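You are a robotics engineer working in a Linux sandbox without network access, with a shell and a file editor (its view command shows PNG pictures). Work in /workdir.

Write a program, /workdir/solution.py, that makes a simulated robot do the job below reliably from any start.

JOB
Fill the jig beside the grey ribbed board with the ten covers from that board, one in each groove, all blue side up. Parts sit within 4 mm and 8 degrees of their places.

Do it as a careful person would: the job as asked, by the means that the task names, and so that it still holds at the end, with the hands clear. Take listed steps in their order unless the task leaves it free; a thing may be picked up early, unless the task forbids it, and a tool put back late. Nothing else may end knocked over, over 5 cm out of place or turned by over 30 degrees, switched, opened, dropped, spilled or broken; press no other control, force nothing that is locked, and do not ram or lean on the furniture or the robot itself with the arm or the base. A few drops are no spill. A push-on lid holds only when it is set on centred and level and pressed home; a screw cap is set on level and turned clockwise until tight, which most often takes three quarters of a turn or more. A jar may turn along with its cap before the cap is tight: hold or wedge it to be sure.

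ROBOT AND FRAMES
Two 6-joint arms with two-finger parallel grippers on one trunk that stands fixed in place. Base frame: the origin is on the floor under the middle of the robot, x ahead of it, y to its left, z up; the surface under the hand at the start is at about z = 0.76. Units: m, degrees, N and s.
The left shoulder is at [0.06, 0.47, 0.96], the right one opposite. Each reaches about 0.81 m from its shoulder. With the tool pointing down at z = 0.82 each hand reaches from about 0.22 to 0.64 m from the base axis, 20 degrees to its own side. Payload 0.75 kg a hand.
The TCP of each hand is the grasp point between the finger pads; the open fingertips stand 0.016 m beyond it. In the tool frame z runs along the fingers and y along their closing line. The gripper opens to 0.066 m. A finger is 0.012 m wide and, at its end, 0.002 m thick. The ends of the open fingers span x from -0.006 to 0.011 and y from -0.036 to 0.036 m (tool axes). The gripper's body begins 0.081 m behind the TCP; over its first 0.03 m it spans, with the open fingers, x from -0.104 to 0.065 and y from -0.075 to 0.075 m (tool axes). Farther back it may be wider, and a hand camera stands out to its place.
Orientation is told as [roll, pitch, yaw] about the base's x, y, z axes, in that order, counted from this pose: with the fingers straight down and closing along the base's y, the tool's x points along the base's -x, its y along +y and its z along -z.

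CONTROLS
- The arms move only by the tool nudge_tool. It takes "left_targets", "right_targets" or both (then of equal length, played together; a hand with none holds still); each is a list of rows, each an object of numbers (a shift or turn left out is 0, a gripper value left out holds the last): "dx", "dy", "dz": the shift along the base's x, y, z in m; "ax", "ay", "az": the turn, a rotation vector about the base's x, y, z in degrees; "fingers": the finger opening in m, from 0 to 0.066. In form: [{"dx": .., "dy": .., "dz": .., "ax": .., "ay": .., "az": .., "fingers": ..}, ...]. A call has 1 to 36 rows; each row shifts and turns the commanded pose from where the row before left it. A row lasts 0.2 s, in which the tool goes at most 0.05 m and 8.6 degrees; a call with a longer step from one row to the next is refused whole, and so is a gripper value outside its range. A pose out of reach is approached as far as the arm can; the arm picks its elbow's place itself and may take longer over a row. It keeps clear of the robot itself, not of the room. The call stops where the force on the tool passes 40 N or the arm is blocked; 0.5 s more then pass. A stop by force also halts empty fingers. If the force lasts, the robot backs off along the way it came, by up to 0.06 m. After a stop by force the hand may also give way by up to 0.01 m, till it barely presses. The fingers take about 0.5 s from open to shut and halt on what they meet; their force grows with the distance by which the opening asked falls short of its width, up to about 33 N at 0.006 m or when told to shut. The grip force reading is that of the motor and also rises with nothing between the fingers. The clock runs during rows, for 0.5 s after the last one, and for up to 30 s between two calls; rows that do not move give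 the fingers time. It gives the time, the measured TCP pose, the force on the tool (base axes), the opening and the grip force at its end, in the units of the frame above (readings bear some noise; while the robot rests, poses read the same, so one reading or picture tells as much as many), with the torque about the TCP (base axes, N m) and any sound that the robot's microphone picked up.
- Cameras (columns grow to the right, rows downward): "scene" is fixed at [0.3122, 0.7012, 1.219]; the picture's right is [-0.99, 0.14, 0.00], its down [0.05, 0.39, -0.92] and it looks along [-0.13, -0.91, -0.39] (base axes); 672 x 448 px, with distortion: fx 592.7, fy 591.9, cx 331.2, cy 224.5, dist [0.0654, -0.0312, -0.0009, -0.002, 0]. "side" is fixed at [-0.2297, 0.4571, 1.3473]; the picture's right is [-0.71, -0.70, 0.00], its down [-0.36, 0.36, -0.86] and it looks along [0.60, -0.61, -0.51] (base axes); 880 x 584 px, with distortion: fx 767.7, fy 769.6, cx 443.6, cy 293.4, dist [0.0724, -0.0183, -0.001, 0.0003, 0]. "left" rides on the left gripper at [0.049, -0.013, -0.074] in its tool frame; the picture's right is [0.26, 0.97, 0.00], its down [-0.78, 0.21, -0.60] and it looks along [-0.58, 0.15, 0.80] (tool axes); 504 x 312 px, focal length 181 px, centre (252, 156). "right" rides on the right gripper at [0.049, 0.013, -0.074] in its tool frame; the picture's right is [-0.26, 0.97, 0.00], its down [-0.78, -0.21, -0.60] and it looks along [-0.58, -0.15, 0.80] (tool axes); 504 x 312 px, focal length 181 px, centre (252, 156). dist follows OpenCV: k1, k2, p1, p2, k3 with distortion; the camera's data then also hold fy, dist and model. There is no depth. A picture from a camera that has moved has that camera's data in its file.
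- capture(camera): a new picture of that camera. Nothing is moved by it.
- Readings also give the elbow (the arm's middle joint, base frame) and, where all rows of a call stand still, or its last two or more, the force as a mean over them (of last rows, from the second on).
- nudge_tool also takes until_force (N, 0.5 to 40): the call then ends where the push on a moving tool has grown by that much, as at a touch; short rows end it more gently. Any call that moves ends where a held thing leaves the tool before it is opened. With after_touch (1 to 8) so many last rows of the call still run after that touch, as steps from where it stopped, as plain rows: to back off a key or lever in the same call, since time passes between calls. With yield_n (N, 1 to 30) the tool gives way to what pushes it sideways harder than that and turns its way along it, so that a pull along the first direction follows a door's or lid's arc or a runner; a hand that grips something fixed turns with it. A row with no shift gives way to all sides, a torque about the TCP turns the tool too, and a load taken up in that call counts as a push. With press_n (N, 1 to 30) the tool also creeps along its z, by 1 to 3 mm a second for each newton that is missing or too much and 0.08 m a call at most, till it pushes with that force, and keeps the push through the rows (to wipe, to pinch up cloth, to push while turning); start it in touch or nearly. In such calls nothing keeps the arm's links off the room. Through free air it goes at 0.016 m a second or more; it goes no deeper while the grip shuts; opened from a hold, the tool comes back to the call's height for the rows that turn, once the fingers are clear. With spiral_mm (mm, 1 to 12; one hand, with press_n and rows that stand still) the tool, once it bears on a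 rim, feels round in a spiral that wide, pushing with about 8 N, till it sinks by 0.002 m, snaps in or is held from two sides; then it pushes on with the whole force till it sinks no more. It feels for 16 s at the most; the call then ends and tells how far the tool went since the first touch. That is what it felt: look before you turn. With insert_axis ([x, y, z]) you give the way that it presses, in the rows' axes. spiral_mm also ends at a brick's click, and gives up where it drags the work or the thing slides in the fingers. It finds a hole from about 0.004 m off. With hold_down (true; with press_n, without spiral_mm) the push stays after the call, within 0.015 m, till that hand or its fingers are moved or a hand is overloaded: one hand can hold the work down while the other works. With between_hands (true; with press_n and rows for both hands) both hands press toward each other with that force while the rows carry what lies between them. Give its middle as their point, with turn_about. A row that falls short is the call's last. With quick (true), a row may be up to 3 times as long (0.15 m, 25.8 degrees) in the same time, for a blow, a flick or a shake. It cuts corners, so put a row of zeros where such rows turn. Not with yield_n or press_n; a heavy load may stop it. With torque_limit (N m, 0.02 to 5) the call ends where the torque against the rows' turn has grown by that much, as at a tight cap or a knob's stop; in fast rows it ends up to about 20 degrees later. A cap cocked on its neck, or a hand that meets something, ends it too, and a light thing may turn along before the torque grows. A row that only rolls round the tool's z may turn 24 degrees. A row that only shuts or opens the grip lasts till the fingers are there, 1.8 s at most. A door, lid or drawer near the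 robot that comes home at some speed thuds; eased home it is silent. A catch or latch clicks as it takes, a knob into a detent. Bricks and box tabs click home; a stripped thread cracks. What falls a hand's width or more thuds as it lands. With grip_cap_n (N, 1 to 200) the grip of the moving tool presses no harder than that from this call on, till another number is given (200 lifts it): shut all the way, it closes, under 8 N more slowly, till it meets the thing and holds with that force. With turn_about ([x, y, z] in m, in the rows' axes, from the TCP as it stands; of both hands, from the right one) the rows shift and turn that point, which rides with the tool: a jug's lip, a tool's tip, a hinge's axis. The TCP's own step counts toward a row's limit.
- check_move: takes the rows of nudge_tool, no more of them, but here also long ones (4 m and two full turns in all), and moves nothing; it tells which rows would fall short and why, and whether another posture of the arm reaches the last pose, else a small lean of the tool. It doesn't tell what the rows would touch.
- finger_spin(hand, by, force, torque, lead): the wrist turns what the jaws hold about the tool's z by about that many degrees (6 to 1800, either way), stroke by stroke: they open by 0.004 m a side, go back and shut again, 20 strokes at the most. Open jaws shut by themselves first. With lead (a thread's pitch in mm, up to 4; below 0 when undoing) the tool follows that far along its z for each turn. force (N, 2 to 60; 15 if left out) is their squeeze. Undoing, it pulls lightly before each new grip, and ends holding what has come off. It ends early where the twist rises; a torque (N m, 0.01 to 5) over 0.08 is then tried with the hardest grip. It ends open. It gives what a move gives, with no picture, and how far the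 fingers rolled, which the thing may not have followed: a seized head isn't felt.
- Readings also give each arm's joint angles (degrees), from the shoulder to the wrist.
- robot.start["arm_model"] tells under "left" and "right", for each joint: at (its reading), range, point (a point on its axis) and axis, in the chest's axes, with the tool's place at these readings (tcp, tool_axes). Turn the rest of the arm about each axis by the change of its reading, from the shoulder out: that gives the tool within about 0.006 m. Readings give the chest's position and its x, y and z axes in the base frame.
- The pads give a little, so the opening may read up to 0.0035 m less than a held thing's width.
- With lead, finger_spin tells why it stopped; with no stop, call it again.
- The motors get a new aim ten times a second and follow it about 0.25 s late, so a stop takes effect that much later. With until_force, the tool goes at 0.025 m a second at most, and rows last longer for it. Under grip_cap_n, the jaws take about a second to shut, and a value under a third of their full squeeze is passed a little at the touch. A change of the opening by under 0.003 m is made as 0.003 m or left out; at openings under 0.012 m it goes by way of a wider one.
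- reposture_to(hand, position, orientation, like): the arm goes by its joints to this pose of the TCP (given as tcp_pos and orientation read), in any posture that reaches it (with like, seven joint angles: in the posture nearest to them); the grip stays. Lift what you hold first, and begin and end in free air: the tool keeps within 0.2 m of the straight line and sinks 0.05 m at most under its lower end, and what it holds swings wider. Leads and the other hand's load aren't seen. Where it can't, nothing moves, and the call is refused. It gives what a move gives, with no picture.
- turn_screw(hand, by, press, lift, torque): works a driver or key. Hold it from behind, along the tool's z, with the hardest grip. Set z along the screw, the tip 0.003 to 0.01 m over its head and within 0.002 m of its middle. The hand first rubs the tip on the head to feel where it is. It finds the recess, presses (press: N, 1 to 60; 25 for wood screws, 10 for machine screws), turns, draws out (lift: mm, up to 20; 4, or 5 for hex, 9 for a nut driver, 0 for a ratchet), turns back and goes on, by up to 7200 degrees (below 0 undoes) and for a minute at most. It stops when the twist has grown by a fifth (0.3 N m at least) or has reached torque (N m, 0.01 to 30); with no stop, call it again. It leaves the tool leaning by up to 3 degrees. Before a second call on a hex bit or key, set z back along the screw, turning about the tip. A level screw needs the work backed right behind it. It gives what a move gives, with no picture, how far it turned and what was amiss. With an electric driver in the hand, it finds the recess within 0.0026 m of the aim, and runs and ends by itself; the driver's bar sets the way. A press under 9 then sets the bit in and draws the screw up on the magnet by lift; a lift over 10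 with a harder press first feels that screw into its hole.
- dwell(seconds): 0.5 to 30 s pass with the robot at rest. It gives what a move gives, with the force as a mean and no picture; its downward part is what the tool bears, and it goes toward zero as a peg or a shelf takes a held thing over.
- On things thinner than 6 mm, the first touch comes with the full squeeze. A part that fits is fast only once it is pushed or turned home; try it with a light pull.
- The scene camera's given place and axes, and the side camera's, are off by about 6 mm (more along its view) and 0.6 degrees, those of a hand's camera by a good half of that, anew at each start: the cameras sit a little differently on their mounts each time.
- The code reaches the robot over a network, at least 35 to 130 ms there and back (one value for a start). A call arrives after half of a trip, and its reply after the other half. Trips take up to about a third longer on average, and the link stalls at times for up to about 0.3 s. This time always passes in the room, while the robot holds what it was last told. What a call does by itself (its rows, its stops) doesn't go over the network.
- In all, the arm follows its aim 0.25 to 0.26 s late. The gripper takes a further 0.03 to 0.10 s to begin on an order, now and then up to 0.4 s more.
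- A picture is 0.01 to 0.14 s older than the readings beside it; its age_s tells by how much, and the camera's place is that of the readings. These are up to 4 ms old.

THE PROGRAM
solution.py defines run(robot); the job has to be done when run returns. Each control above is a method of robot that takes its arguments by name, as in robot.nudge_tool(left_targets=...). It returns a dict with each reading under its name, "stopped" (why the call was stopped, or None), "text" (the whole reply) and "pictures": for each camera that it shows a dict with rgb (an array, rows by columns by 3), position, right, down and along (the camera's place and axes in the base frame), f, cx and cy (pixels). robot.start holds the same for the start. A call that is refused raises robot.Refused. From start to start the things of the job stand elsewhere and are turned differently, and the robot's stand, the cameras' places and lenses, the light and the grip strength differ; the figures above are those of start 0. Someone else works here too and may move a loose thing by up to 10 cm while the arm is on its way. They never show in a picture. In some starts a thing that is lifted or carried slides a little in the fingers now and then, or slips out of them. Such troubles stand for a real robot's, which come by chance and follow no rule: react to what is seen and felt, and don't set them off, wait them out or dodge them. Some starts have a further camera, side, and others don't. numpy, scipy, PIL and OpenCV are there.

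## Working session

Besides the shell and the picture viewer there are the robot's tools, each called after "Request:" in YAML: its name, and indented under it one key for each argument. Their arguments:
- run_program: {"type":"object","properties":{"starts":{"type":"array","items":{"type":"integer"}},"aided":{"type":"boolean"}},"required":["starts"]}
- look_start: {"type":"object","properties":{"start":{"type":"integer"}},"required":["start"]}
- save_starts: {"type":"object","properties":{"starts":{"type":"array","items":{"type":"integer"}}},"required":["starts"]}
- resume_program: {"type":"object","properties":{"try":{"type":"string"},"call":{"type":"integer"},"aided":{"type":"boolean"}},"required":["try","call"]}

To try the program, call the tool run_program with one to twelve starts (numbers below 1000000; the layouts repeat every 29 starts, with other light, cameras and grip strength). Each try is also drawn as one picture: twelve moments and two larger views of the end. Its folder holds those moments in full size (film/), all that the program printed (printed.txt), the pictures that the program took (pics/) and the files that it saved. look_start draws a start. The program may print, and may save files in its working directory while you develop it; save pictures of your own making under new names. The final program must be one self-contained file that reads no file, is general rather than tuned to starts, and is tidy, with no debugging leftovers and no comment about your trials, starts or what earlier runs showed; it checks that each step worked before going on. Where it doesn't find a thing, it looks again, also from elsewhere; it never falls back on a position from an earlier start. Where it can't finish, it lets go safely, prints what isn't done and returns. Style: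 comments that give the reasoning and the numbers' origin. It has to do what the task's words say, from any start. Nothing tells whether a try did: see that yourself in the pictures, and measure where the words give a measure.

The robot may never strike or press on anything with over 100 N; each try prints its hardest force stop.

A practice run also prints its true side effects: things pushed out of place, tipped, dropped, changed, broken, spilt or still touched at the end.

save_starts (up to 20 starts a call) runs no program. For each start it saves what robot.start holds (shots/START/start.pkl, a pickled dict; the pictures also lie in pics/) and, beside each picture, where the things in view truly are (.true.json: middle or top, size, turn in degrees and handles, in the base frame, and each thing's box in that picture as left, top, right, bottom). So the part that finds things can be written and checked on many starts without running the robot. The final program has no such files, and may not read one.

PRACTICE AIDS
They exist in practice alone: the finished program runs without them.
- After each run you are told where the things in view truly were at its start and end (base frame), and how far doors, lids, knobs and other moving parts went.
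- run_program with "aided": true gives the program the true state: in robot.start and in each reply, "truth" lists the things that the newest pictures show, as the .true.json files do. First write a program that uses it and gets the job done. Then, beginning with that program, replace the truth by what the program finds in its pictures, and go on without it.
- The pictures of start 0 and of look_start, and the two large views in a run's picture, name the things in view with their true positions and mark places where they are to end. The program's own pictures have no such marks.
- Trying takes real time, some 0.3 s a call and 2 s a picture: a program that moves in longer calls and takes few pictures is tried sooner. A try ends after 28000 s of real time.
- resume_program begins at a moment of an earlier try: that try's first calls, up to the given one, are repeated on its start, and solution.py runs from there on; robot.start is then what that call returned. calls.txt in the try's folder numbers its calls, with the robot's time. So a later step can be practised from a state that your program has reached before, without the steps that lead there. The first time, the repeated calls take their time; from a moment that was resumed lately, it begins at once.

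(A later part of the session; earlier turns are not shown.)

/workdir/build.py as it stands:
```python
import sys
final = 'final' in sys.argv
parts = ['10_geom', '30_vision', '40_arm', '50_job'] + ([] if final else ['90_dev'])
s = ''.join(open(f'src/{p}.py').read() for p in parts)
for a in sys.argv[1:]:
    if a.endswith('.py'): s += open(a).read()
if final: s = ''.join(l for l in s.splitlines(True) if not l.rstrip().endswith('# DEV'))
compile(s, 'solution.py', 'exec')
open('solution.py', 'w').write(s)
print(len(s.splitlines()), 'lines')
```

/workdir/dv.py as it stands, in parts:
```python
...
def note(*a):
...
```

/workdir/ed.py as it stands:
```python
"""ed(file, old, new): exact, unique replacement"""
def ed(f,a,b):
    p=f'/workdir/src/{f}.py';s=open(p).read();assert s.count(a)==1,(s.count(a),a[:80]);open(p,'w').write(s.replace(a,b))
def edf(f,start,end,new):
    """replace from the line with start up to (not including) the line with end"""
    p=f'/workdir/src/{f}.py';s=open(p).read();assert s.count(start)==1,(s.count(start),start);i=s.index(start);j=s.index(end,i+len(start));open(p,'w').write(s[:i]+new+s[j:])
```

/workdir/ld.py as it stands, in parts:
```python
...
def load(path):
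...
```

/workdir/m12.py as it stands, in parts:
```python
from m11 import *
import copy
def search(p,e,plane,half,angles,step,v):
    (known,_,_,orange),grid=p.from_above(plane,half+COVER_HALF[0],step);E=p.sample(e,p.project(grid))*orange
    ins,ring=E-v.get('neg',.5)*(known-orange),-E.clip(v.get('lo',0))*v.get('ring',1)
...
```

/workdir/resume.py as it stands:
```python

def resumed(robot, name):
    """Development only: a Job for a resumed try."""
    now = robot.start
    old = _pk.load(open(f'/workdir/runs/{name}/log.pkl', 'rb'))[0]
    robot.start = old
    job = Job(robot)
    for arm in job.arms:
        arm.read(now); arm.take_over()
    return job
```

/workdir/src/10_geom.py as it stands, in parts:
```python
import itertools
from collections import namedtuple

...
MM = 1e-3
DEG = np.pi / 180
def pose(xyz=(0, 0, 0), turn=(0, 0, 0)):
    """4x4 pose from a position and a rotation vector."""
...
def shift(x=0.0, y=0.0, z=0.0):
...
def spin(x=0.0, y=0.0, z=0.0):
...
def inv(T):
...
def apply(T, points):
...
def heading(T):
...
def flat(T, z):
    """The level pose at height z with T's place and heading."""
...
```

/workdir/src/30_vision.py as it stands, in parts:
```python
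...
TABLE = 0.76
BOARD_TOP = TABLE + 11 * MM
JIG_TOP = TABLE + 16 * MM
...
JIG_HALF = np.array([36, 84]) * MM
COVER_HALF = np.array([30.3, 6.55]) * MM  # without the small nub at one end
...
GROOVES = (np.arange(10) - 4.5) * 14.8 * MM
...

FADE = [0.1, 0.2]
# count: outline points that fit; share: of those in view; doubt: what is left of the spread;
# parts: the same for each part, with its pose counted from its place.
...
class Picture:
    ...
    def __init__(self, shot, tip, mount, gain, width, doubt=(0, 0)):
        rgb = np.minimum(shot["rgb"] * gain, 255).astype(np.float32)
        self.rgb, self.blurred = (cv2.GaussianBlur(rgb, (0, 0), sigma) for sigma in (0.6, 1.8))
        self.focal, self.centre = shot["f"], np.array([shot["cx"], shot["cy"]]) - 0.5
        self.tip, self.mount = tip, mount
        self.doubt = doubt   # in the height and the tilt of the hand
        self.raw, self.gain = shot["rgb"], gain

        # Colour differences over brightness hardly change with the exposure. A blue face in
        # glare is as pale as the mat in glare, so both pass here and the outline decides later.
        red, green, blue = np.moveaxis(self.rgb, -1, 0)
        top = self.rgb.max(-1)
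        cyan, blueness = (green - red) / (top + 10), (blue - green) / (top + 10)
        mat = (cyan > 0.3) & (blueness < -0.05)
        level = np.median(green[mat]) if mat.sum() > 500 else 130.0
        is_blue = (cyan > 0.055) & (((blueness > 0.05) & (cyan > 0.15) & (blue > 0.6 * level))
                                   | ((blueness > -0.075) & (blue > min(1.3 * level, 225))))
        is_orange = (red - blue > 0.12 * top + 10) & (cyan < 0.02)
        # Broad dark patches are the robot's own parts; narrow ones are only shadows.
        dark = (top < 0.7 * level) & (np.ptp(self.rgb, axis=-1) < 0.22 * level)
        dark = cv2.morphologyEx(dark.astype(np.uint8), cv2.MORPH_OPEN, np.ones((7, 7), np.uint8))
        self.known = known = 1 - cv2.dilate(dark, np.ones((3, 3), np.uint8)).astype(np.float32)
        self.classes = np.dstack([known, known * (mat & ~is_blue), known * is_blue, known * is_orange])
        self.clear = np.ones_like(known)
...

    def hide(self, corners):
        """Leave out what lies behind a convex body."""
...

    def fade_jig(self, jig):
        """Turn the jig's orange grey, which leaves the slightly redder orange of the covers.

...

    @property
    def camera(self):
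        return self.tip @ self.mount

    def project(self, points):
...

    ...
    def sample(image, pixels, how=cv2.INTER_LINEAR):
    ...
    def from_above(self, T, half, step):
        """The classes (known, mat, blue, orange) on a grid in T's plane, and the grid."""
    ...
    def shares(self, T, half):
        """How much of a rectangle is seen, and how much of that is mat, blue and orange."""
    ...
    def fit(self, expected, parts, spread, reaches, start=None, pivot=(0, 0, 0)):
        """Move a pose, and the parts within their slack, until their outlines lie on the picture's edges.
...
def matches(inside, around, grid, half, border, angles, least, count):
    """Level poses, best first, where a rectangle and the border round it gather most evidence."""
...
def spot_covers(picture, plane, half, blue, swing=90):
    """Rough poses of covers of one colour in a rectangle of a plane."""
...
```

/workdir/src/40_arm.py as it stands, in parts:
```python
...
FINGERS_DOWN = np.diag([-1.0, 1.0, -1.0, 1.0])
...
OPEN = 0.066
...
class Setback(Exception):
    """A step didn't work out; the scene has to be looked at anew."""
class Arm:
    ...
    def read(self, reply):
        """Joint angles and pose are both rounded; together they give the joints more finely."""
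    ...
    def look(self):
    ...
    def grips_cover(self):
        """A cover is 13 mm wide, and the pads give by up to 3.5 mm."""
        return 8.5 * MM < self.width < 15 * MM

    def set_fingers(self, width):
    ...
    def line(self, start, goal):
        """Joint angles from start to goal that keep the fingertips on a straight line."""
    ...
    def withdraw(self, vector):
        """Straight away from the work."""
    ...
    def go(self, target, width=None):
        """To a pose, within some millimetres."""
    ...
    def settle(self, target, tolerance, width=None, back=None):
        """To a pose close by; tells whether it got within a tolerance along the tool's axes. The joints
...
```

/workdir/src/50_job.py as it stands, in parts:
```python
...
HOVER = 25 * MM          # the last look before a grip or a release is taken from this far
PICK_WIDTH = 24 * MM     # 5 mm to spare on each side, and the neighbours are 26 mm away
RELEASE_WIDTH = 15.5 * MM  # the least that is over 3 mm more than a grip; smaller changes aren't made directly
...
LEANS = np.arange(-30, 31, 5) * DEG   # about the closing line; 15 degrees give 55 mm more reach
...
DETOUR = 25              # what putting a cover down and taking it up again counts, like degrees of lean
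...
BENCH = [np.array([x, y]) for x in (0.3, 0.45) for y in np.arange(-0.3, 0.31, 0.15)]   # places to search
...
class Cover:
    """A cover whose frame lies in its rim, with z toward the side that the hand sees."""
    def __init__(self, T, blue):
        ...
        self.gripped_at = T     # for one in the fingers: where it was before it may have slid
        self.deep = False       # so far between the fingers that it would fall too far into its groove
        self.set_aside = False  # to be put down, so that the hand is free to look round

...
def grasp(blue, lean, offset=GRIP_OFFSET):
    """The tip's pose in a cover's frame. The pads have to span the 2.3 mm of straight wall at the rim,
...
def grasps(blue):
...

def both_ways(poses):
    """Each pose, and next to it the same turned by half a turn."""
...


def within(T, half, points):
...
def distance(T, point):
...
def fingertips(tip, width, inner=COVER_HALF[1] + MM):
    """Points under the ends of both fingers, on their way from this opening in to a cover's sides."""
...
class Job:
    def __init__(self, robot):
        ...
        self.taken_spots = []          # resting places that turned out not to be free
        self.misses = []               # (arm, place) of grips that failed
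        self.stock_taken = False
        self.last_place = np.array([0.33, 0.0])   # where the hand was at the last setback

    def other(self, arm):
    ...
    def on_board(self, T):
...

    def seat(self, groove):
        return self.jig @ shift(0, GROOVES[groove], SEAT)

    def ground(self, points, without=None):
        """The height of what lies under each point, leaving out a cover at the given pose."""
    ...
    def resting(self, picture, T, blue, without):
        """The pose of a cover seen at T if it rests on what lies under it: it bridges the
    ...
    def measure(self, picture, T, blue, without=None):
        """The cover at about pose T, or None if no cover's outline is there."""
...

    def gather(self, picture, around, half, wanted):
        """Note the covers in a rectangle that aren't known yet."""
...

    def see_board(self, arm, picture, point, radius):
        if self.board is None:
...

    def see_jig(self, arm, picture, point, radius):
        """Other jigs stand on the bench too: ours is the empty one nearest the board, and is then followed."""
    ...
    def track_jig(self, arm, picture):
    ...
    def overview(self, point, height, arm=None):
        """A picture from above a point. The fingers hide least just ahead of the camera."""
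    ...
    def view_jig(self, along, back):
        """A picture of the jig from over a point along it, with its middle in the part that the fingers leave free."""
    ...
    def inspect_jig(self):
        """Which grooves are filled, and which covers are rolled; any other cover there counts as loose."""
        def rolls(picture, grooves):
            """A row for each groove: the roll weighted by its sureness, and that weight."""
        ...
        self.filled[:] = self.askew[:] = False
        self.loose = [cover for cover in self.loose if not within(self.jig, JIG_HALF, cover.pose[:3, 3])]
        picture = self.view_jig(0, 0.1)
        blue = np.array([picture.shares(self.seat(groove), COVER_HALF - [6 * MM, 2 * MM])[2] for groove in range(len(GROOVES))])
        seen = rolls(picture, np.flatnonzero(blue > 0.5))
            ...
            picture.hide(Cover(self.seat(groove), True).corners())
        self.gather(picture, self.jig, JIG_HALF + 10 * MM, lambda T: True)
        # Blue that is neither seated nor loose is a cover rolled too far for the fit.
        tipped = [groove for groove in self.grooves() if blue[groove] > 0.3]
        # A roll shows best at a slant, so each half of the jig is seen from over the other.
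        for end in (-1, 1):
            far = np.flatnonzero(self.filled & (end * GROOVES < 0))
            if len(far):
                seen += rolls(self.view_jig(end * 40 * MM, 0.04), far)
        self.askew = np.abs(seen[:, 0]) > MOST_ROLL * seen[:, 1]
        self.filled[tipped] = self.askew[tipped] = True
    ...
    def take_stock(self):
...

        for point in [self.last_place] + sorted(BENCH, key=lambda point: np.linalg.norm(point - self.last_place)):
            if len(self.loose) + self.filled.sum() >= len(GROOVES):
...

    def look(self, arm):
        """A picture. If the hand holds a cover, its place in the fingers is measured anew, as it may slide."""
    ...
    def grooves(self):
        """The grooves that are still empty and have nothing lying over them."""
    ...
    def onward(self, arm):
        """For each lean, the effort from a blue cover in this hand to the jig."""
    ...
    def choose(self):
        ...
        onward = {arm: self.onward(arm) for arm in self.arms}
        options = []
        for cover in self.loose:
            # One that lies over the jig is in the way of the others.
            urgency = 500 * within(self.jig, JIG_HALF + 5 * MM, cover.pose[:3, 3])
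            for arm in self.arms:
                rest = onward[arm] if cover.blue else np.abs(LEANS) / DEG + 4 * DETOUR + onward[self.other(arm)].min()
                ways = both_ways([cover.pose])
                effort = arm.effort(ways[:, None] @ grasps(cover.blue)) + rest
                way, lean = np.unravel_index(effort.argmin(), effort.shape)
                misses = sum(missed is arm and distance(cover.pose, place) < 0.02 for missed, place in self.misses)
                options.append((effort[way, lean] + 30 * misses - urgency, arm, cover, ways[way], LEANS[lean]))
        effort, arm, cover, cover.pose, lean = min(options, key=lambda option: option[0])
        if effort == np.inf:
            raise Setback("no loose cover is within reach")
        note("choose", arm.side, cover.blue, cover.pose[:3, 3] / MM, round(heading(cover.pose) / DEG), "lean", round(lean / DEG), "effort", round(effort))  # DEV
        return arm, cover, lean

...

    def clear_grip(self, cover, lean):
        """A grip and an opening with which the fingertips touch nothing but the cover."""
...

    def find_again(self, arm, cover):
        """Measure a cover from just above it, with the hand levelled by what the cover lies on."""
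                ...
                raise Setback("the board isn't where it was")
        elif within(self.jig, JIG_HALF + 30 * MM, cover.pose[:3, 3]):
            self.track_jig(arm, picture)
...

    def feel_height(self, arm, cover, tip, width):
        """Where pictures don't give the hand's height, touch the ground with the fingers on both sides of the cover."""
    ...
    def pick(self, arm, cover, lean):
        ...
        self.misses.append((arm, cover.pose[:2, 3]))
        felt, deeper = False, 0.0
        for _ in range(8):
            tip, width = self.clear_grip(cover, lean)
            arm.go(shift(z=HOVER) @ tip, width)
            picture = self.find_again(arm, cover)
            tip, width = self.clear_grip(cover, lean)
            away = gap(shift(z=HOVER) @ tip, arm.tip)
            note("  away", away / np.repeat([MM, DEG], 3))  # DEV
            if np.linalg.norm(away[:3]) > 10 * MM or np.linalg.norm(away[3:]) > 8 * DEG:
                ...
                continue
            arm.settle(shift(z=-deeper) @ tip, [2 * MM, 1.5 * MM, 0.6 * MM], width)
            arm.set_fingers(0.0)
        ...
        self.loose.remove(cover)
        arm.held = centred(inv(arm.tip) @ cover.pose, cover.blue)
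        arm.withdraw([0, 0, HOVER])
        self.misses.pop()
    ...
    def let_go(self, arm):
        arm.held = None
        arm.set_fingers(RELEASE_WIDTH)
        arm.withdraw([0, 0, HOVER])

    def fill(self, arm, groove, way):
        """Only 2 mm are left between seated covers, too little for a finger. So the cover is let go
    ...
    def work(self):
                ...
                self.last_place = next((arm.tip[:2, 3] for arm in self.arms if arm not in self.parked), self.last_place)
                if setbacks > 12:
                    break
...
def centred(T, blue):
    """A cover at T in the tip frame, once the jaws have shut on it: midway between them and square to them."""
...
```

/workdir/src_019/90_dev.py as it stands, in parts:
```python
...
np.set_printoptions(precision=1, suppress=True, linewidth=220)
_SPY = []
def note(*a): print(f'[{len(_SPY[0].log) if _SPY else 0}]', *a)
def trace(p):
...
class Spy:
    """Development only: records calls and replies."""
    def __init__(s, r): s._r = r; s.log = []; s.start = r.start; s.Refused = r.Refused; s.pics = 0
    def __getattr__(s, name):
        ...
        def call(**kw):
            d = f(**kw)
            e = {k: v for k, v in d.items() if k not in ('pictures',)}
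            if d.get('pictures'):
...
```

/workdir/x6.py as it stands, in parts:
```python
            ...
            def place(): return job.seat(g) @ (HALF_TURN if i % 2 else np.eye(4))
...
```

```bash
cd /workdir && python3 - <<'E'
from ed import *
ed('30_vision','FADE = [0.1, 0.2]\n','')
ed('30_vision','self.raw, self.gain = shot["rgb"], gain','self.raw = shot["rgb"]')
edf('30_vision','    def fade_jig','    @property\n    def camera','')
s=open('src/30_vision.py').read()
s+='''

def redder(picture, jig, grid):
    """How much redder than the jig the orange is at each point of a grid, and whether the point is seen.

    The jig is orange too, but at the same green a cover's red is 1.5 times the jig's, which counts as about 1
    here. The cameras flatten bright tones about like tanh, and that is undone first."""
    red, green, _ = np.moveaxis(cv2.GaussianBlur(picture.raw.astype(np.float32), (0, 0), 0.8), -1, 0)
    white = max(np.percentile(red, 99.9), 225) + 3
    red = 4 * np.log(np.arctanh((red / white).clip(0.01, 0.995) ** 2.2))
    layers = np.dstack([red, green / 255, cv2.erode(picture.classes[..., 3], np.ones((3, 3))), picture.known])
    own = picture.sample(layers, picture.project(picture.from_above(jig, JIG_HALF, MM)[1]))
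    own = own[own[..., 2] > 0.99]
    curve, weight = np.zeros(3), np.ones(len(own))
    for _ in range(6 if len(own) > 100 else 0):   # a median curve, which a cover among the points doesn't bend
        curve = np.polyfit(own[:, 1], own[:, 0], 2, w=weight)
        weight = (np.abs(own[:, 0] - np.polyval(curve, own[:, 1])) + 0.1) ** -0.5
    red, green, _, known = np.moveaxis(picture.sample(layers, picture.project(grid)), -1, 0)
    orange = picture.sample(picture.classes[..., 3], picture.project(grid))
    return orange * (red - np.polyval(curve, green)).clip(-1, 1.5) - 0.5 * (known - orange), known


def spot_on_jig(views, place, half, swing, least):
    """Poses, best first and in the jig's frame, of orange-up covers on it within a rectangle round a place.
    views: pictures, each with the jig's pose in it."""
    step = 0.7 * MM if swing < 45 else 1.5 * MM
    x, y = np.meshgrid(*[np.arange(-h, h, step) for h in half + COVER_HALF[0]])
    grid, plane = np.dstack([x, y, 0 * x]), place @ shift(z=1.5 * MM)
    evidence, seen = np.sum([redder(picture, jig, apply(jig @ plane, grid)) for picture, jig in views], 0)
    evidence = (evidence / np.maximum(seen, 1)).astype(np.float32)
    angles = np.linspace(-swing, swing, 37 if swing > 45 else 21) * DEG
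    return [place @ T for T in matches(evidence, -evidence.clip(0), grid, COVER_HALF - 0.5 * MM, 4 * MM, angles, least, 3)]
'''
open('src/30_vision.py','w').write(s)

ed('40_arm','''        """A cover is 13 mm wide, and the pads give by up to 3.5 mm."""
        return 8.5 * MM < self.width < 15 * MM''','''        """A cover is 13 mm wide and 61 to 63 mm long, and the pads give by up to 3.5 mm."""
        return 8.5 * MM < self.width < 15 * MM or 54 * MM < self.width < 64 * MM''')

ed('50_job','''def both_ways(poses):''','''def end_grasp(lean):
    """The same for a grip by the two ends, with the fingertips' lower corners on the centre line."""
    return spin(z=np.pi / 2) @ FINGERS_DOWN @ spin(y=lean) @ shift(np.clip(lean / (10 * DEG), -1, 1) * 3 * MM)


def both_ways(poses):''')
ed('50_job','''        self.misses = []               # (arm, place) of grips that failed
''','''        self.misses = []               # (arm, place) of grips that failed
        self.phantoms = []             # places where what looked like a cover from afar wasn't one
''')
ed('50_job','''    def seat(self, groove):''','''    def on_jig(self, T):
        return self.jig is not None and within(self.jig, JIG_HALF, T[:3, 3])

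    def sunk(self, T):
        """Whether a cover at T lies lengthwise in a groove."""
        return within(self.jig, [6 * MM, JIG_HALF[1] - 9 * MM], T[:3, 3]) and abs(np.sin(heading(T) - heading(self.jig))) < 0.14

    def hide_jig(self, picture):
        """Orange covers are told by their outline, which the jig's own edges would mimic."""
        picture.hide(apply(self.jig, list(itertools.product(*zip(-JIG_HALF - MM, JIG_HALF + MM), (0, TABLE - JIG_TOP)))))

    def seat(self, groove):''')
edf('50_job','    def gather(','    def see_board','''    def gather(self, picture, around, half, wanted, colours=(True, False)):
        """Note the covers in a rectangle that aren't known yet."""
        for blue in colours:
            for T in spot_covers(picture, flat(around, BOARD_TOP + 2 * MM), half, blue):
                cover = wanted(T) and self.measure(picture, T, blue)
                if cover and self.is_new(cover.pose):
                    self.loose.append(cover)

    def is_new(self, T):
        phantom = sum(distance(T, place) < 10 * MM for place in self.phantoms) >= 2 and not self.on_board(T)
        return not phantom and not any(within(known.pose, [25 * MM, 9 * MM], T[:3, 3])
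                                       and abs(np.sin(heading(T) - heading(known.pose))) < 0.35 for known in self.loose)

    def missing(self):
        return len(GROOVES) - self.filled.sum() - len(self.loose)

''')
ed('50_job','''        self.loose = [cover for cover in self.loose if not within(self.jig, JIG_HALF, cover.pose[:3, 3])]
''','''        self.loose = [cover for cover in self.loose if not (cover.blue and self.on_jig(cover.pose))]
''')
ed('50_job','''        self.gather(picture, self.jig, JIG_HALF + 10 * MM, lambda T: True)
        # Blue that is neither seated nor loose is a cover rolled too far for the fit.
        tipped = [groove for groove in self.grooves() if blue[groove] > 0.3]
''','''        self.gather(picture, self.jig, JIG_HALF + 10 * MM, lambda T: not self.on_board(T), [True])
        # Other blue that lies lengthwise in a groove is a cover that is rolled, or half hidden by one that is.
        self.loose = [cover for cover in self.loose if not (cover.blue and self.sunk(cover.pose))]
        tipped = [groove for groove in self.grooves() if blue[groove] > 0.3]
''')
edf('50_job','''        for point in [self.last_place] + sorted''','    def look(self, arm):','''        if self.missing() > 0:
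            self.search()
        self.stock_taken = True
        note(" stock", len(self.loose), self.filled.sum(), [(c.blue, (c.pose[:3, 3] / MM).round()) for c in self.loose if not self.on_board(c.pose)])  # DEV

    def search(self):
        """Look for covers that have fallen: orange side up on the jig, where they hardly show, or on the mat."""
        views = [(self.view_jig(along, back), self.jig) for along, back in ((0, 0.1), (-0.04, 0.04), (0.04, 0.04))]

        def search_jig(least):
            for T in spot_on_jig(views, np.eye(4), JIG_HALF, 90, least):
                T = self.resting(views[0][0], views[0][1] @ T, False, None)
                T = self.jig @ inv(views[0][1]) @ T
                if self.missing() > 0 and self.on_jig(T) and self.is_new(T):
                    self.loose.append(Cover(T, False))

        search_jig(0.6)   # an empty jig stays under this
        for point in [self.last_place] + sorted(BENCH, key=lambda point: np.linalg.norm(point - self.last_place)):
            if self.missing() <= 0:
                return
            arm, picture = self.overview(point, 0.16)
            margin = 0 if self.see_jig(arm, picture, self.jig[:2, 3], 0.04) else 15 * MM
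            self.hide_jig(picture)

            # Covers in trays and other jigs aren't ours: a stray one has mat round it.
            def stray(T):
                return (not self.on_board(T) and not within(self.jig, JIG_HALF + margin, T[:3, 3])
                        and picture.shares(T, COVER_HALF + 12 * MM)[1] > 0.25)

            self.gather(picture, shift(*point), np.full(2, 0.13), stray)
        search_jig(0.12)   # in glare a cover gives no more

''')
edf('50_job','''            # One that lies over the jig is in the way of the others.''','''        if effort == np.inf:''','''            # One that lies over the jig is in the way of the others.
            urgency = 500 * within(self.jig, JIG_HALF + 5 * MM, cover.pose[:3, 3])
            missed = [arm for arm, place in self.misses if distance(cover.pose, place) < 0.02]
            # In a groove there is little room beside a cover, but the jig's flat border lies at its ends.
            cover.by_ends = self.sunk(cover.pose) and len(missed) % 3 < 2
            grips = np.array([end_grasp(lean) for lean in LEANS]) if cover.by_ends else grasps(cover.blue)
            for arm in self.arms:
                rest = onward[arm] if cover.blue else np.abs(LEANS) / DEG + 4 * DETOUR + onward[self.other(arm)].min()
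                ways = both_ways([cover.pose])
                effort = arm.effort(ways[:, None] @ grips) + rest
                way, lean = np.unravel_index(effort.argmin(), effort.shape)
                options.append((effort[way, lean] + 30 * missed.count(arm) - urgency, arm, cover, ways[way], LEANS[lean]))
        effort, arm, cover, cover.pose, lean = min(options, key=lambda option: option[0])
''')
ed('50_job','''        self.deep = False ''','''        self.by_ends = False    # to be gripped so, instead of by its sides
        self.deep = False ''')
ed('50_job','''        options = []
        for width in (PICK_WIDTH, PICK_WIDTH - 5 * MM):''','''        if cover.by_ends:
            # The groove keeps the cover within 2 mm of its middle.
            tip = flat(shift(*-self.jig[:3, 0] * (inv(self.jig) @ cover.pose)[0, 3] * 0.6) @ cover.pose, 0) @ end_grasp(lean)
            return shift(z=JIG_TOP + 0.4 * MM - fingertips(tip, OPEN)[:, 2].min()) @ tip, OPEN
        options = []
        for width in (PICK_WIDTH, PICK_WIDTH - 5 * MM):''')
edf('50_job','''        elif within(self.jig, JIG_HALF + 30 * MM, cover.pose[:3, 3]):''','    def feel_height','''        elif within(self.jig, JIG_HALF + 40 * MM, cover.pose[:3, 3]):
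            on_jig = inv(self.jig) @ cover.pose
            if self.track_jig(arm, picture):
                cover.pose = self.jig @ on_jig
            elif self.on_jig(cover.pose):
                raise Setback("the jig isn't where it was")
        if self.on_jig(cover.pose) and not cover.blue:
            near = spot_on_jig([(picture, self.jig)], inv(self.jig) @ cover.pose, np.full(2, 12 * MM), 20, 0.15)
            seen = near and Cover(self.resting(picture, self.jig @ near[0], False, cover), False)
            note("    on jig", near and (near[0][:3, 3] / MM, round(heading(near[0]) / DEG)))  # DEV
        else:
            if not cover.blue:
                self.hide_jig(picture)
            near = spot_covers(picture, cover.pose, np.full(2, 20 * MM), cover.blue, 30)
            seen = self.measure(picture, min(near, key=lambda T: distance(T, cover.pose[:2, 3]), default=cover.pose),
                                cover.blue, cover)
        if not seen:
            self.phantoms.append(cover.pose[:2, 3])
            raise Setback("a cover isn't where it was")
        cover.pose = seen.pose
        return picture

''')
ed('50_job','''        arm.held = centred(inv(arm.tip) @ cover.pose, cover.blue)
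        arm.withdraw''','''        arm.held = (Cover if cover.by_ends else centred)(inv(arm.tip) @ cover.pose, cover.blue)
        if within(self.jig, JIG_HALF + 20 * MM, cover.pose[:3, 3]) and not self.on_board(cover.pose):
            arm.held.set_aside, self.stock_taken = True, False   # it may have hidden others in the jig
        arm.withdraw''')
ed('50_job','''        arm.set_fingers(RELEASE_WIDTH)
        arm.withdraw([0, 0, HOVER])

    def fill''','''        arm.set_fingers(RELEASE_WIDTH if arm.width < RELEASE_WIDTH else OPEN)
        arm.withdraw([0, 0, HOVER])

    def fill''')
E
python3 - <<'E'
from dv import *
for l in (-15,0,15):
    T=end_grasp(l*DEG);P=fingertips(T,OPEN);print(l,P[P[:,2].argmin()]/MM,T[:3,3]/MM)
E
cat > x8.py <<'E'
def _run(robot):
    name = next(n for n in NAMES if _pk.load(open(f'/workdir/runs/{n}/log.pkl', 'rb'))[0]['arm_model'] == robot.start.get('arm_model', 0) or len(NAMES) == 1)
    job = resumed(robot, name)
    st, log = _pk.load(open(f'/workdir/runs/{name}/log.pkl', 'rb'))
    for t in st['truth'] + [t for n, kw, r in log for t in r.get('truth') or []]:
        if 'number eight' in t['name']: job.jig = pose((*t['centre'][:2], JIG_TOP), (0, 0, t['yaw'] * DEG))
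        if t['name'] == 'ribbed board' and t['centre'][1] < .3: job.board = pose((*t['centre'][:2], BOARD_TOP), (0, 0, t['yaw'] * DEG))
    step = job.step
    def until():
        if job.stock_taken and not job.askew.any() and job.missing() == 0 and all(job.on_board(c.pose) for c in job.loose): return True
        return step() or len(_SPY[0].log) > MOST
    job.step = until
    job.work()
E
echo "NAMES=['021_start6'];MOST=220" > x9.py; python3 build.py resume.py x8.py x9.py
```

```text
-15 [-7.55 -2.41 -0.65] [0.   2.9  0.78]
0 [-7.55  4.6   0.  ] [0. 0. 0.]
15 [-7.55  1.55 -0.41] [-0.   -2.9   0.78]
1570 lines
```

Request:
resume_program:
  try: "021_start6"
  call: 112
  aided: true

```text
start 6: the program ran to its end; ended at 849 s after 227 calls; force stops 0; side effects: cr cover7 is still touched; picture: runs/022_start6/film.png
truly, at the start (base frame, m): grooved jig number eight middle [0.315, -0.113, 0.768], turned -51.0 degrees; moulded cover middle [0.293, 0.115, 0.773], turned -86.0 degrees; moulded cover middle [0.293, 0.041, 0.773], turned -85.0 degrees; moulded cover middle [0.332, 0.116, 0.773], turned -91.0 degrees; moulded cover middle [0.332, 0.04, 0.773], turned -88.0 degrees; moulded cover middle [0.37, 0.119, 0.773], turned -88.0 degrees; moulded cover middle [0.372, 0.039, 0.773], turned -84.0 degrees; moulded cover middle [0.409, 0.119, 0.773], turned -90.0 degrees; moulded cover middle [0.41, 0.04, 0.773], turned -83.0 degrees; moulded cover middle [0.449, 0.117, 0.773], turned -95.0 degrees; moulded cover middle [0.45, 0.04, 0.773], turned -94.0 degrees; ribbed board middle [0.371, 0.079, 0.765], turned -89.0 degrees; press lever middle [0.609, -0.22, 1.078], turned to -0.0 degrees (shut 0.0, open 80.0); hand roller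 middle [0.51, 0.063, 0.772], turned -90.0 degrees; roller wheel middle [0.51, 0.0, 0.775], turned to 0.4 degrees (shut 0.0, open 360.0); plastic cover middle [0.498, 0.28, 0.776], turned -90.0 degrees
truly, at the end (base frame, m): 
truly, parts that move: press lever turns from 0 (shut) to 80 (open) degrees: -0 at the start, -0 to -0 on the way, -0 at the end; roller wheel turns from 0 (shut) to 360 (open) degrees: 0.4 at the start, 0.4 to 0.4 on the way, 0.4 at the end; press ram slides from 0 (shut) to 28 (open) mm: 0 at the start, 0 to 0 on the way, 0 at the end; clear key slides from 0 (shut) to 2 (open) mm: -0 at the start, -0 to -0 on the way, -0 at the end; plus-one key slides from 0 (shut) to 2 (open) mm: -0 at the start, -0 to -0 on the way, -0 at the end
```

```bash
cd /workdir && grep . runs/022*/printed.txt | grep -v "band\|  level\|settle\|picture\| roll \|  jig\|  board\|   held\|cover \(True\|False\)" | cut -c1-190 | head -70
```

```text
[11]  filled [1 1 0 0 0 0 0 1 1 0] askew [] rolls [ 1.   3.8  0.   0.   0.   0.   0.  -2.6  4.6  0. ]
[21]  stock 6 4 [(False, array([ 302., -127.,  776.])), (False, array([ 340., -111.,  776.]))]
[21] choose right False [ 302.2 -127.4  776. ] -47 lean 0 effort -371
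[23]     on jig (array([ -1.4, -20.1,   0. ]), 0)
[23]   away [ 3.4 -2.1 -0.9 -0.5 -0.4 -0.1]
[25]   shut 0.0607 [ 0.1 -0.2 -0. ]
[27] put right [430. -90. 760.]
[40]  filled [1 1 0 0 0 0 0 1 1 0] askew [] rolls [ 2.6  3.9  0.   0.   0.   0.   0.  -2.2  4.4  0. ]
[52]  stock 6 4 [(False, array([ 340., -111.,  776.])), (False, array([431., -80., 760.]))]
[52] choose right False [ 339.7 -110.6  776. ] -57 lean 0 effort -371
[54]     on jig (array([12.1, 18.6,  0. ]), -7)
[54]   away [ 2.5 -0.   1.1  0.4 -0.4 -3.1]
[58]   shut 0.0 [ 0.7  2.9 -5.1]
[62]     on jig (array([12.6, 24.6,  0. ]), -3)
[62]   away [-5.3 -3.4  0.6  0.3 -0.1 -3.8]
[66]   shut 0.0099 [ 1.2  2.8 -3.3]
Setback: the right hand has lost its cover.
[78]  filled [1 1 0 0 0 0 0 1 1 0] askew [] rolls [2.6 2.6 0.  0.  0.  0.  0.  2.6 2.8 0. ]
[90]  stock 6 4 [(False, array([ 348., -106.,  776.])), (False, array([428., -82., 760.]))]
[90] choose left False [ 348.4 -105.7  776. ] 138 lean 25 effort -368
[94]     on jig (array([13.2, 26.2,  0. ]), -177)
[94]   away [-2.4 -5.9  0.  -1.8 -0.9  5. ]
[98]   shut 0.0084 [ 4.7 -1.6 -4.4]
[102]     on jig (array([12.1, 27.1,  0. ]), -173)
[102]   away [-9.6  8.8 -3.1  2.1  1.9 -3.9]
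[104]     on jig (array([11.7, 26.8,  1.1]), -173)
[104]   away [ 9.4 -9.   0.3 -2.  -1.7 -0.1]
[106]     on jig (array([11.9, 27. ,  0. ]), -173)
[106]   away [-9.2  8.5 -0.7  1.7  1.9  0.2]
[108]     on jig (array([11.4, 27.4,  1.1]), -173)
[108]   away [-0.3 -0.4  0.3 -0.1 -0.  -0. ]
[112]   shut 0.009 [ 4.8 -0.5 -3.1]
Setback: the left hand has lost its cover.
[126]  filled [1 1 0 0 0 0 0 1 1 0] askew [] rolls [2.4 2.5 0.  0.  0.  0.  0.  2.7 3.8 0. ]
[138]  stock 6 4 [(True, array([ 339., -113.,  781.])), (False, array([428., -83., 760.]))]
[138] choose right True [ 338.9 -113.   781. ] -68 lean 0 effort -465
[140]   away [ 1.   1.   1.2  0.5  0.4 -0.3]
[142]   shut 0.0122 [0.3 0.9 0.5]
[144] put right [288.1  36.8 771. ]
[155]  filled [1 1 0 0 0 0 0 1 1 0] askew [] rolls [2.6 1.9 0.  0.  0.  0.  0.  2.5 3.2 0. ]
[167]  stock 6 4 [(False, array([429., -83., 760.]))]
[167] choose right True [289.1  37.3 775.9] -89 lean 0 effort 8
[170]   away [-5.7 -0.7 -1.6 -0.5  1.3 -4.2]
[174]   shut 0.012 [-0.8 -0.9  0.4]
[176] fill right 2 0
[178]   miss [ 3.2  3.2 29.   0.6 -1.8 -0.3] fall 5.3
[184]   miss [ 0.2 -0.3  0.2 -0.1  3.9 -0.3] fall 6.3
[187] choose left True [363.9 123.4 776.1] -84 lean -20 effort 27
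[190]   away [-8.1  2.9 -3.9  0.1  1.3  1.7]
[192]   shut 0.012 [-0.1  0.3 -0.2]
[194] fill left 9 0
[196]   miss [-8.8 -4.7 25.4  1.1  0.6  4.1] fall 5.4
[198]   miss [-1.4 -0.8 -1.  -0.1  1.  -0.1] fall 5.7
[200]   miss [ 0.2 -0.7  0.1 -0.1 -0.4 -0.1] fall 5.8
[203] choose left True [448.3 119.8 775.9] -92 lean -25 effort 33
[205]   away [-2.3  0.8 -4.1  1.4  0.9  1.3]
[207]   shut 0.012 [ 0.3  0.1 -0.2]
[209] fill left 6 0
[211]   miss [-2.  -1.9 26.  -0.3 -2.   0.7] fall 6.2
[216]   miss [-0.7  0.3  0.6  0.1 -0.4 -0.1] fall 6.1
[219] choose left True [416.3  39.9 776.1] -80 lean -25 effort 34
[221]   away [ 3.3 -2.6 -3.   0.8  0.7  0.2]
[224]   shut 0.012 [ 0.9 -0.   0.6]
7 of 10 grooves are filled.
cpu 27.144999117
```

```bash
cd /workdir && python3 - <<'E'
from ed import *
ed('10_geom','import itertools\n','import copy\nimport itertools\n')
edf('50_job','    def clear_grip','    def find_again','''    def lacking(self, cover, tip, width):
        """By how much the fingertips would have to be higher to clear what lies round a cover."""
        points = fingertips(tip, width, COVER_HALF[0 if width == OPEN else 1] + MM)
        return max((self.ground(points, cover) + 0.4 * MM - points[:, 2]).max(), 0)

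    def side_grips(self, cover, lean):
        """Grips along a cover, each as what it lacks, the tip's pose and the opening."""
        tips = [cover.pose @ grasp(cover.blue, lean, offset) for offset in np.arange(-24, 25, 3) * MM]
        return [(self.lacking(cover, tip, width), tip, width) for tip in tips for width in (PICK_WIDTH, PICK_WIDTH - 5 * MM)]

    def clear_grip(self, cover, lean, last=None):
        """A grip and an opening with which the fingertips touch nothing but the cover; at best the last one."""
        if cover.by_ends:
            # A groove keeps a cover within 2 mm of its middle.
            centring = -0.6 * (inv(self.jig) @ cover.pose)[0, 3] * self.sunk(cover.pose) * self.jig[:3, 0]
            tip = shift(*centring) @ cover.pose @ shift(z=-2.5 * MM if cover.blue else -1.2 * MM) @ end_grasp(lean)
            return shift(z=self.lacking(cover, tip, OPEN)) @ tip, OPEN
        best = cover.pose @ grasp(cover.blue, lean) if last is None else last
        rise, tip, width = min(self.side_grips(cover, lean), key=lambda grip: (
            grip[0] + 0.04 * (abs((grip[1] - best)[:3, 3] @ cover.pose[:3, 0]) + PICK_WIDTH - grip[2])))
        return shift(z=min(rise, 2 * MM)) @ tip, width

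''')
ed('50_job','''            # In a groove there is little room beside a cover, but the jig's flat border lies at its ends.
            cover.by_ends = self.sunk(cover.pose) and len(missed) % 3 < 2
''','''            # With no room beside it, a cover is taken by its ends. Every third try is made the other way.
            cramped = self.sunk(cover.pose) or min(grip[0] for grip in self.side_grips(cover, 0)) > 2.2 * MM
            cover.by_ends = cramped != (len(missed) % 3 == 2)
''')
ed('50_job','''        felt, deeper = False, 0.0
        for _ in range(8):
            tip, width = self.clear_grip(cover, lean)
            arm.go(shift(z=HOVER) @ tip, width)
            picture = self.find_again(arm, cover)
            tip, width = self.clear_grip(cover, lean)
''','''        felt, deeper = False, 0.0
        tip, width = self.clear_grip(cover, lean)
        for attempt in range(8):
            arm.go(shift(z=HOVER) @ tip, width)
            was = cover.pose
            picture = self.find_again(arm, cover)
            tip, width = self.clear_grip(cover, lean, cover.pose @ inv(was) @ tip)
''')
ed('50_job','for attempt in range(8):\n            arm.go(shift(z=HOVER) @ tip, width)','for _ in range(8):\n            arm.go(shift(z=HOVER) @ tip, width)')
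ed('50_job','arm.settle(shift(z=-deeper) @ tip, [2 * MM, 1.5 * MM, 0.6 * MM], width)','arm.settle(shift(z=-deeper) @ tip, [2 * MM, (0.8 if cover.by_ends else 1.5) * MM, 0.6 * MM], width)')
ed('50_job','''        picture = self.view_jig(0, 0.1)
        blue =''','''        self.views = [(self.view_jig(0, 0.1), self.jig)]
        picture = copy.deepcopy(self.views[0][0])
        blue =''')
ed('50_job','''            far = np.flatnonzero(self.filled & (end * GROOVES < 0))
            if len(far):
                seen += rolls(self.view_jig(end * 40 * MM, 0.04), far)
''','''            self.views.append((self.view_jig(end * 40 * MM, 0.04), self.jig))
            seen += rolls(self.views[-1][0], np.flatnonzero(self.filled & (end * GROOVES < 0)))
''')
ed('50_job','''        views = [(self.view_jig(along, back), self.jig) for along, back in ((0, 0.1), (-0.04, 0.04), (0.04, 0.04))]

        def search_jig(least):
            for T in spot_on_jig(views, np.eye(4), JIG_HALF, 90, least):
                T = self.resting(views[0][0], views[0][1] @ T, False, None)
                T = self.jig @ inv(views[0][1]) @ T
''','''        def search_jig(least):
            for T in spot_on_jig(self.views, np.eye(4), JIG_HALF, 90, least):
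                T = self.jig @ T
''')
ed('50_job','''        if self.missing() > 0:
            self.search()''','''        if self.missing() > 0:
            if not self.views:
                self.inspect_jig()
            self.search()''')
ed('50_job','''        self.phantoms = []  ''','''        self.views = []                # the last inspection's pictures, each with the jig's pose in it
        self.phantoms = []  ''')
ed('50_job','if setbacks > 12:','if setbacks > 24:')
ed('90_dev','''            d = f(**kw)
''','''            side = 'left' if 'left_targets' in kw else 'right'
            rows = kw.get(side + '_targets', []); L = s.last
            k = s.rng.geometric(INJECT) if INJECT and s.drops < DROPS else 99
            if k <= len(rows) and len(rows) > 3 and 'fingers' not in rows[0] and .0085 < L[side + '_width'] < .015 and L[side + '_gripper_force'] > 5:
                rows = [dict(r) for r in rows[:k]]; rows[max(k - 2, 0)]['fingers'] = .02
                f(**{side + '_targets': rows}); d = f(**{side + '_targets': [dict(fingers=0)] * 3})
                d['injected'] = True; s.drops += 1; note('inject')
                s.log.append((name, {side + '_targets': rows}, dict(L, pictures=None)))
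            else: d = f(**kw)
            if 'left_width' in d: s.last = {k: v for k, v in d.items() if k != 'pictures'}
''')
ed('90_dev','s.Refused = r.Refused; s.pics = 0','s.Refused = r.Refused; s.pics = s.drops = 0; s.last = {k: v for k, v in r.start.items() if k != "pictures"}; s.rng = np.random.default_rng(int(abs(r.start["left_tcp_pos"][0] * 1e4 + r.start["right_tcp_pos"][1] * 7e5)) + SEED)')
ed('90_dev','_SPY = []\n','_SPY = []; INJECT = 0; DROPS = 3; SEED = 0\n')
E
echo "INJECT = .005" > inj.py; python3 build.py inj.py
```

```text
1566 lines
```

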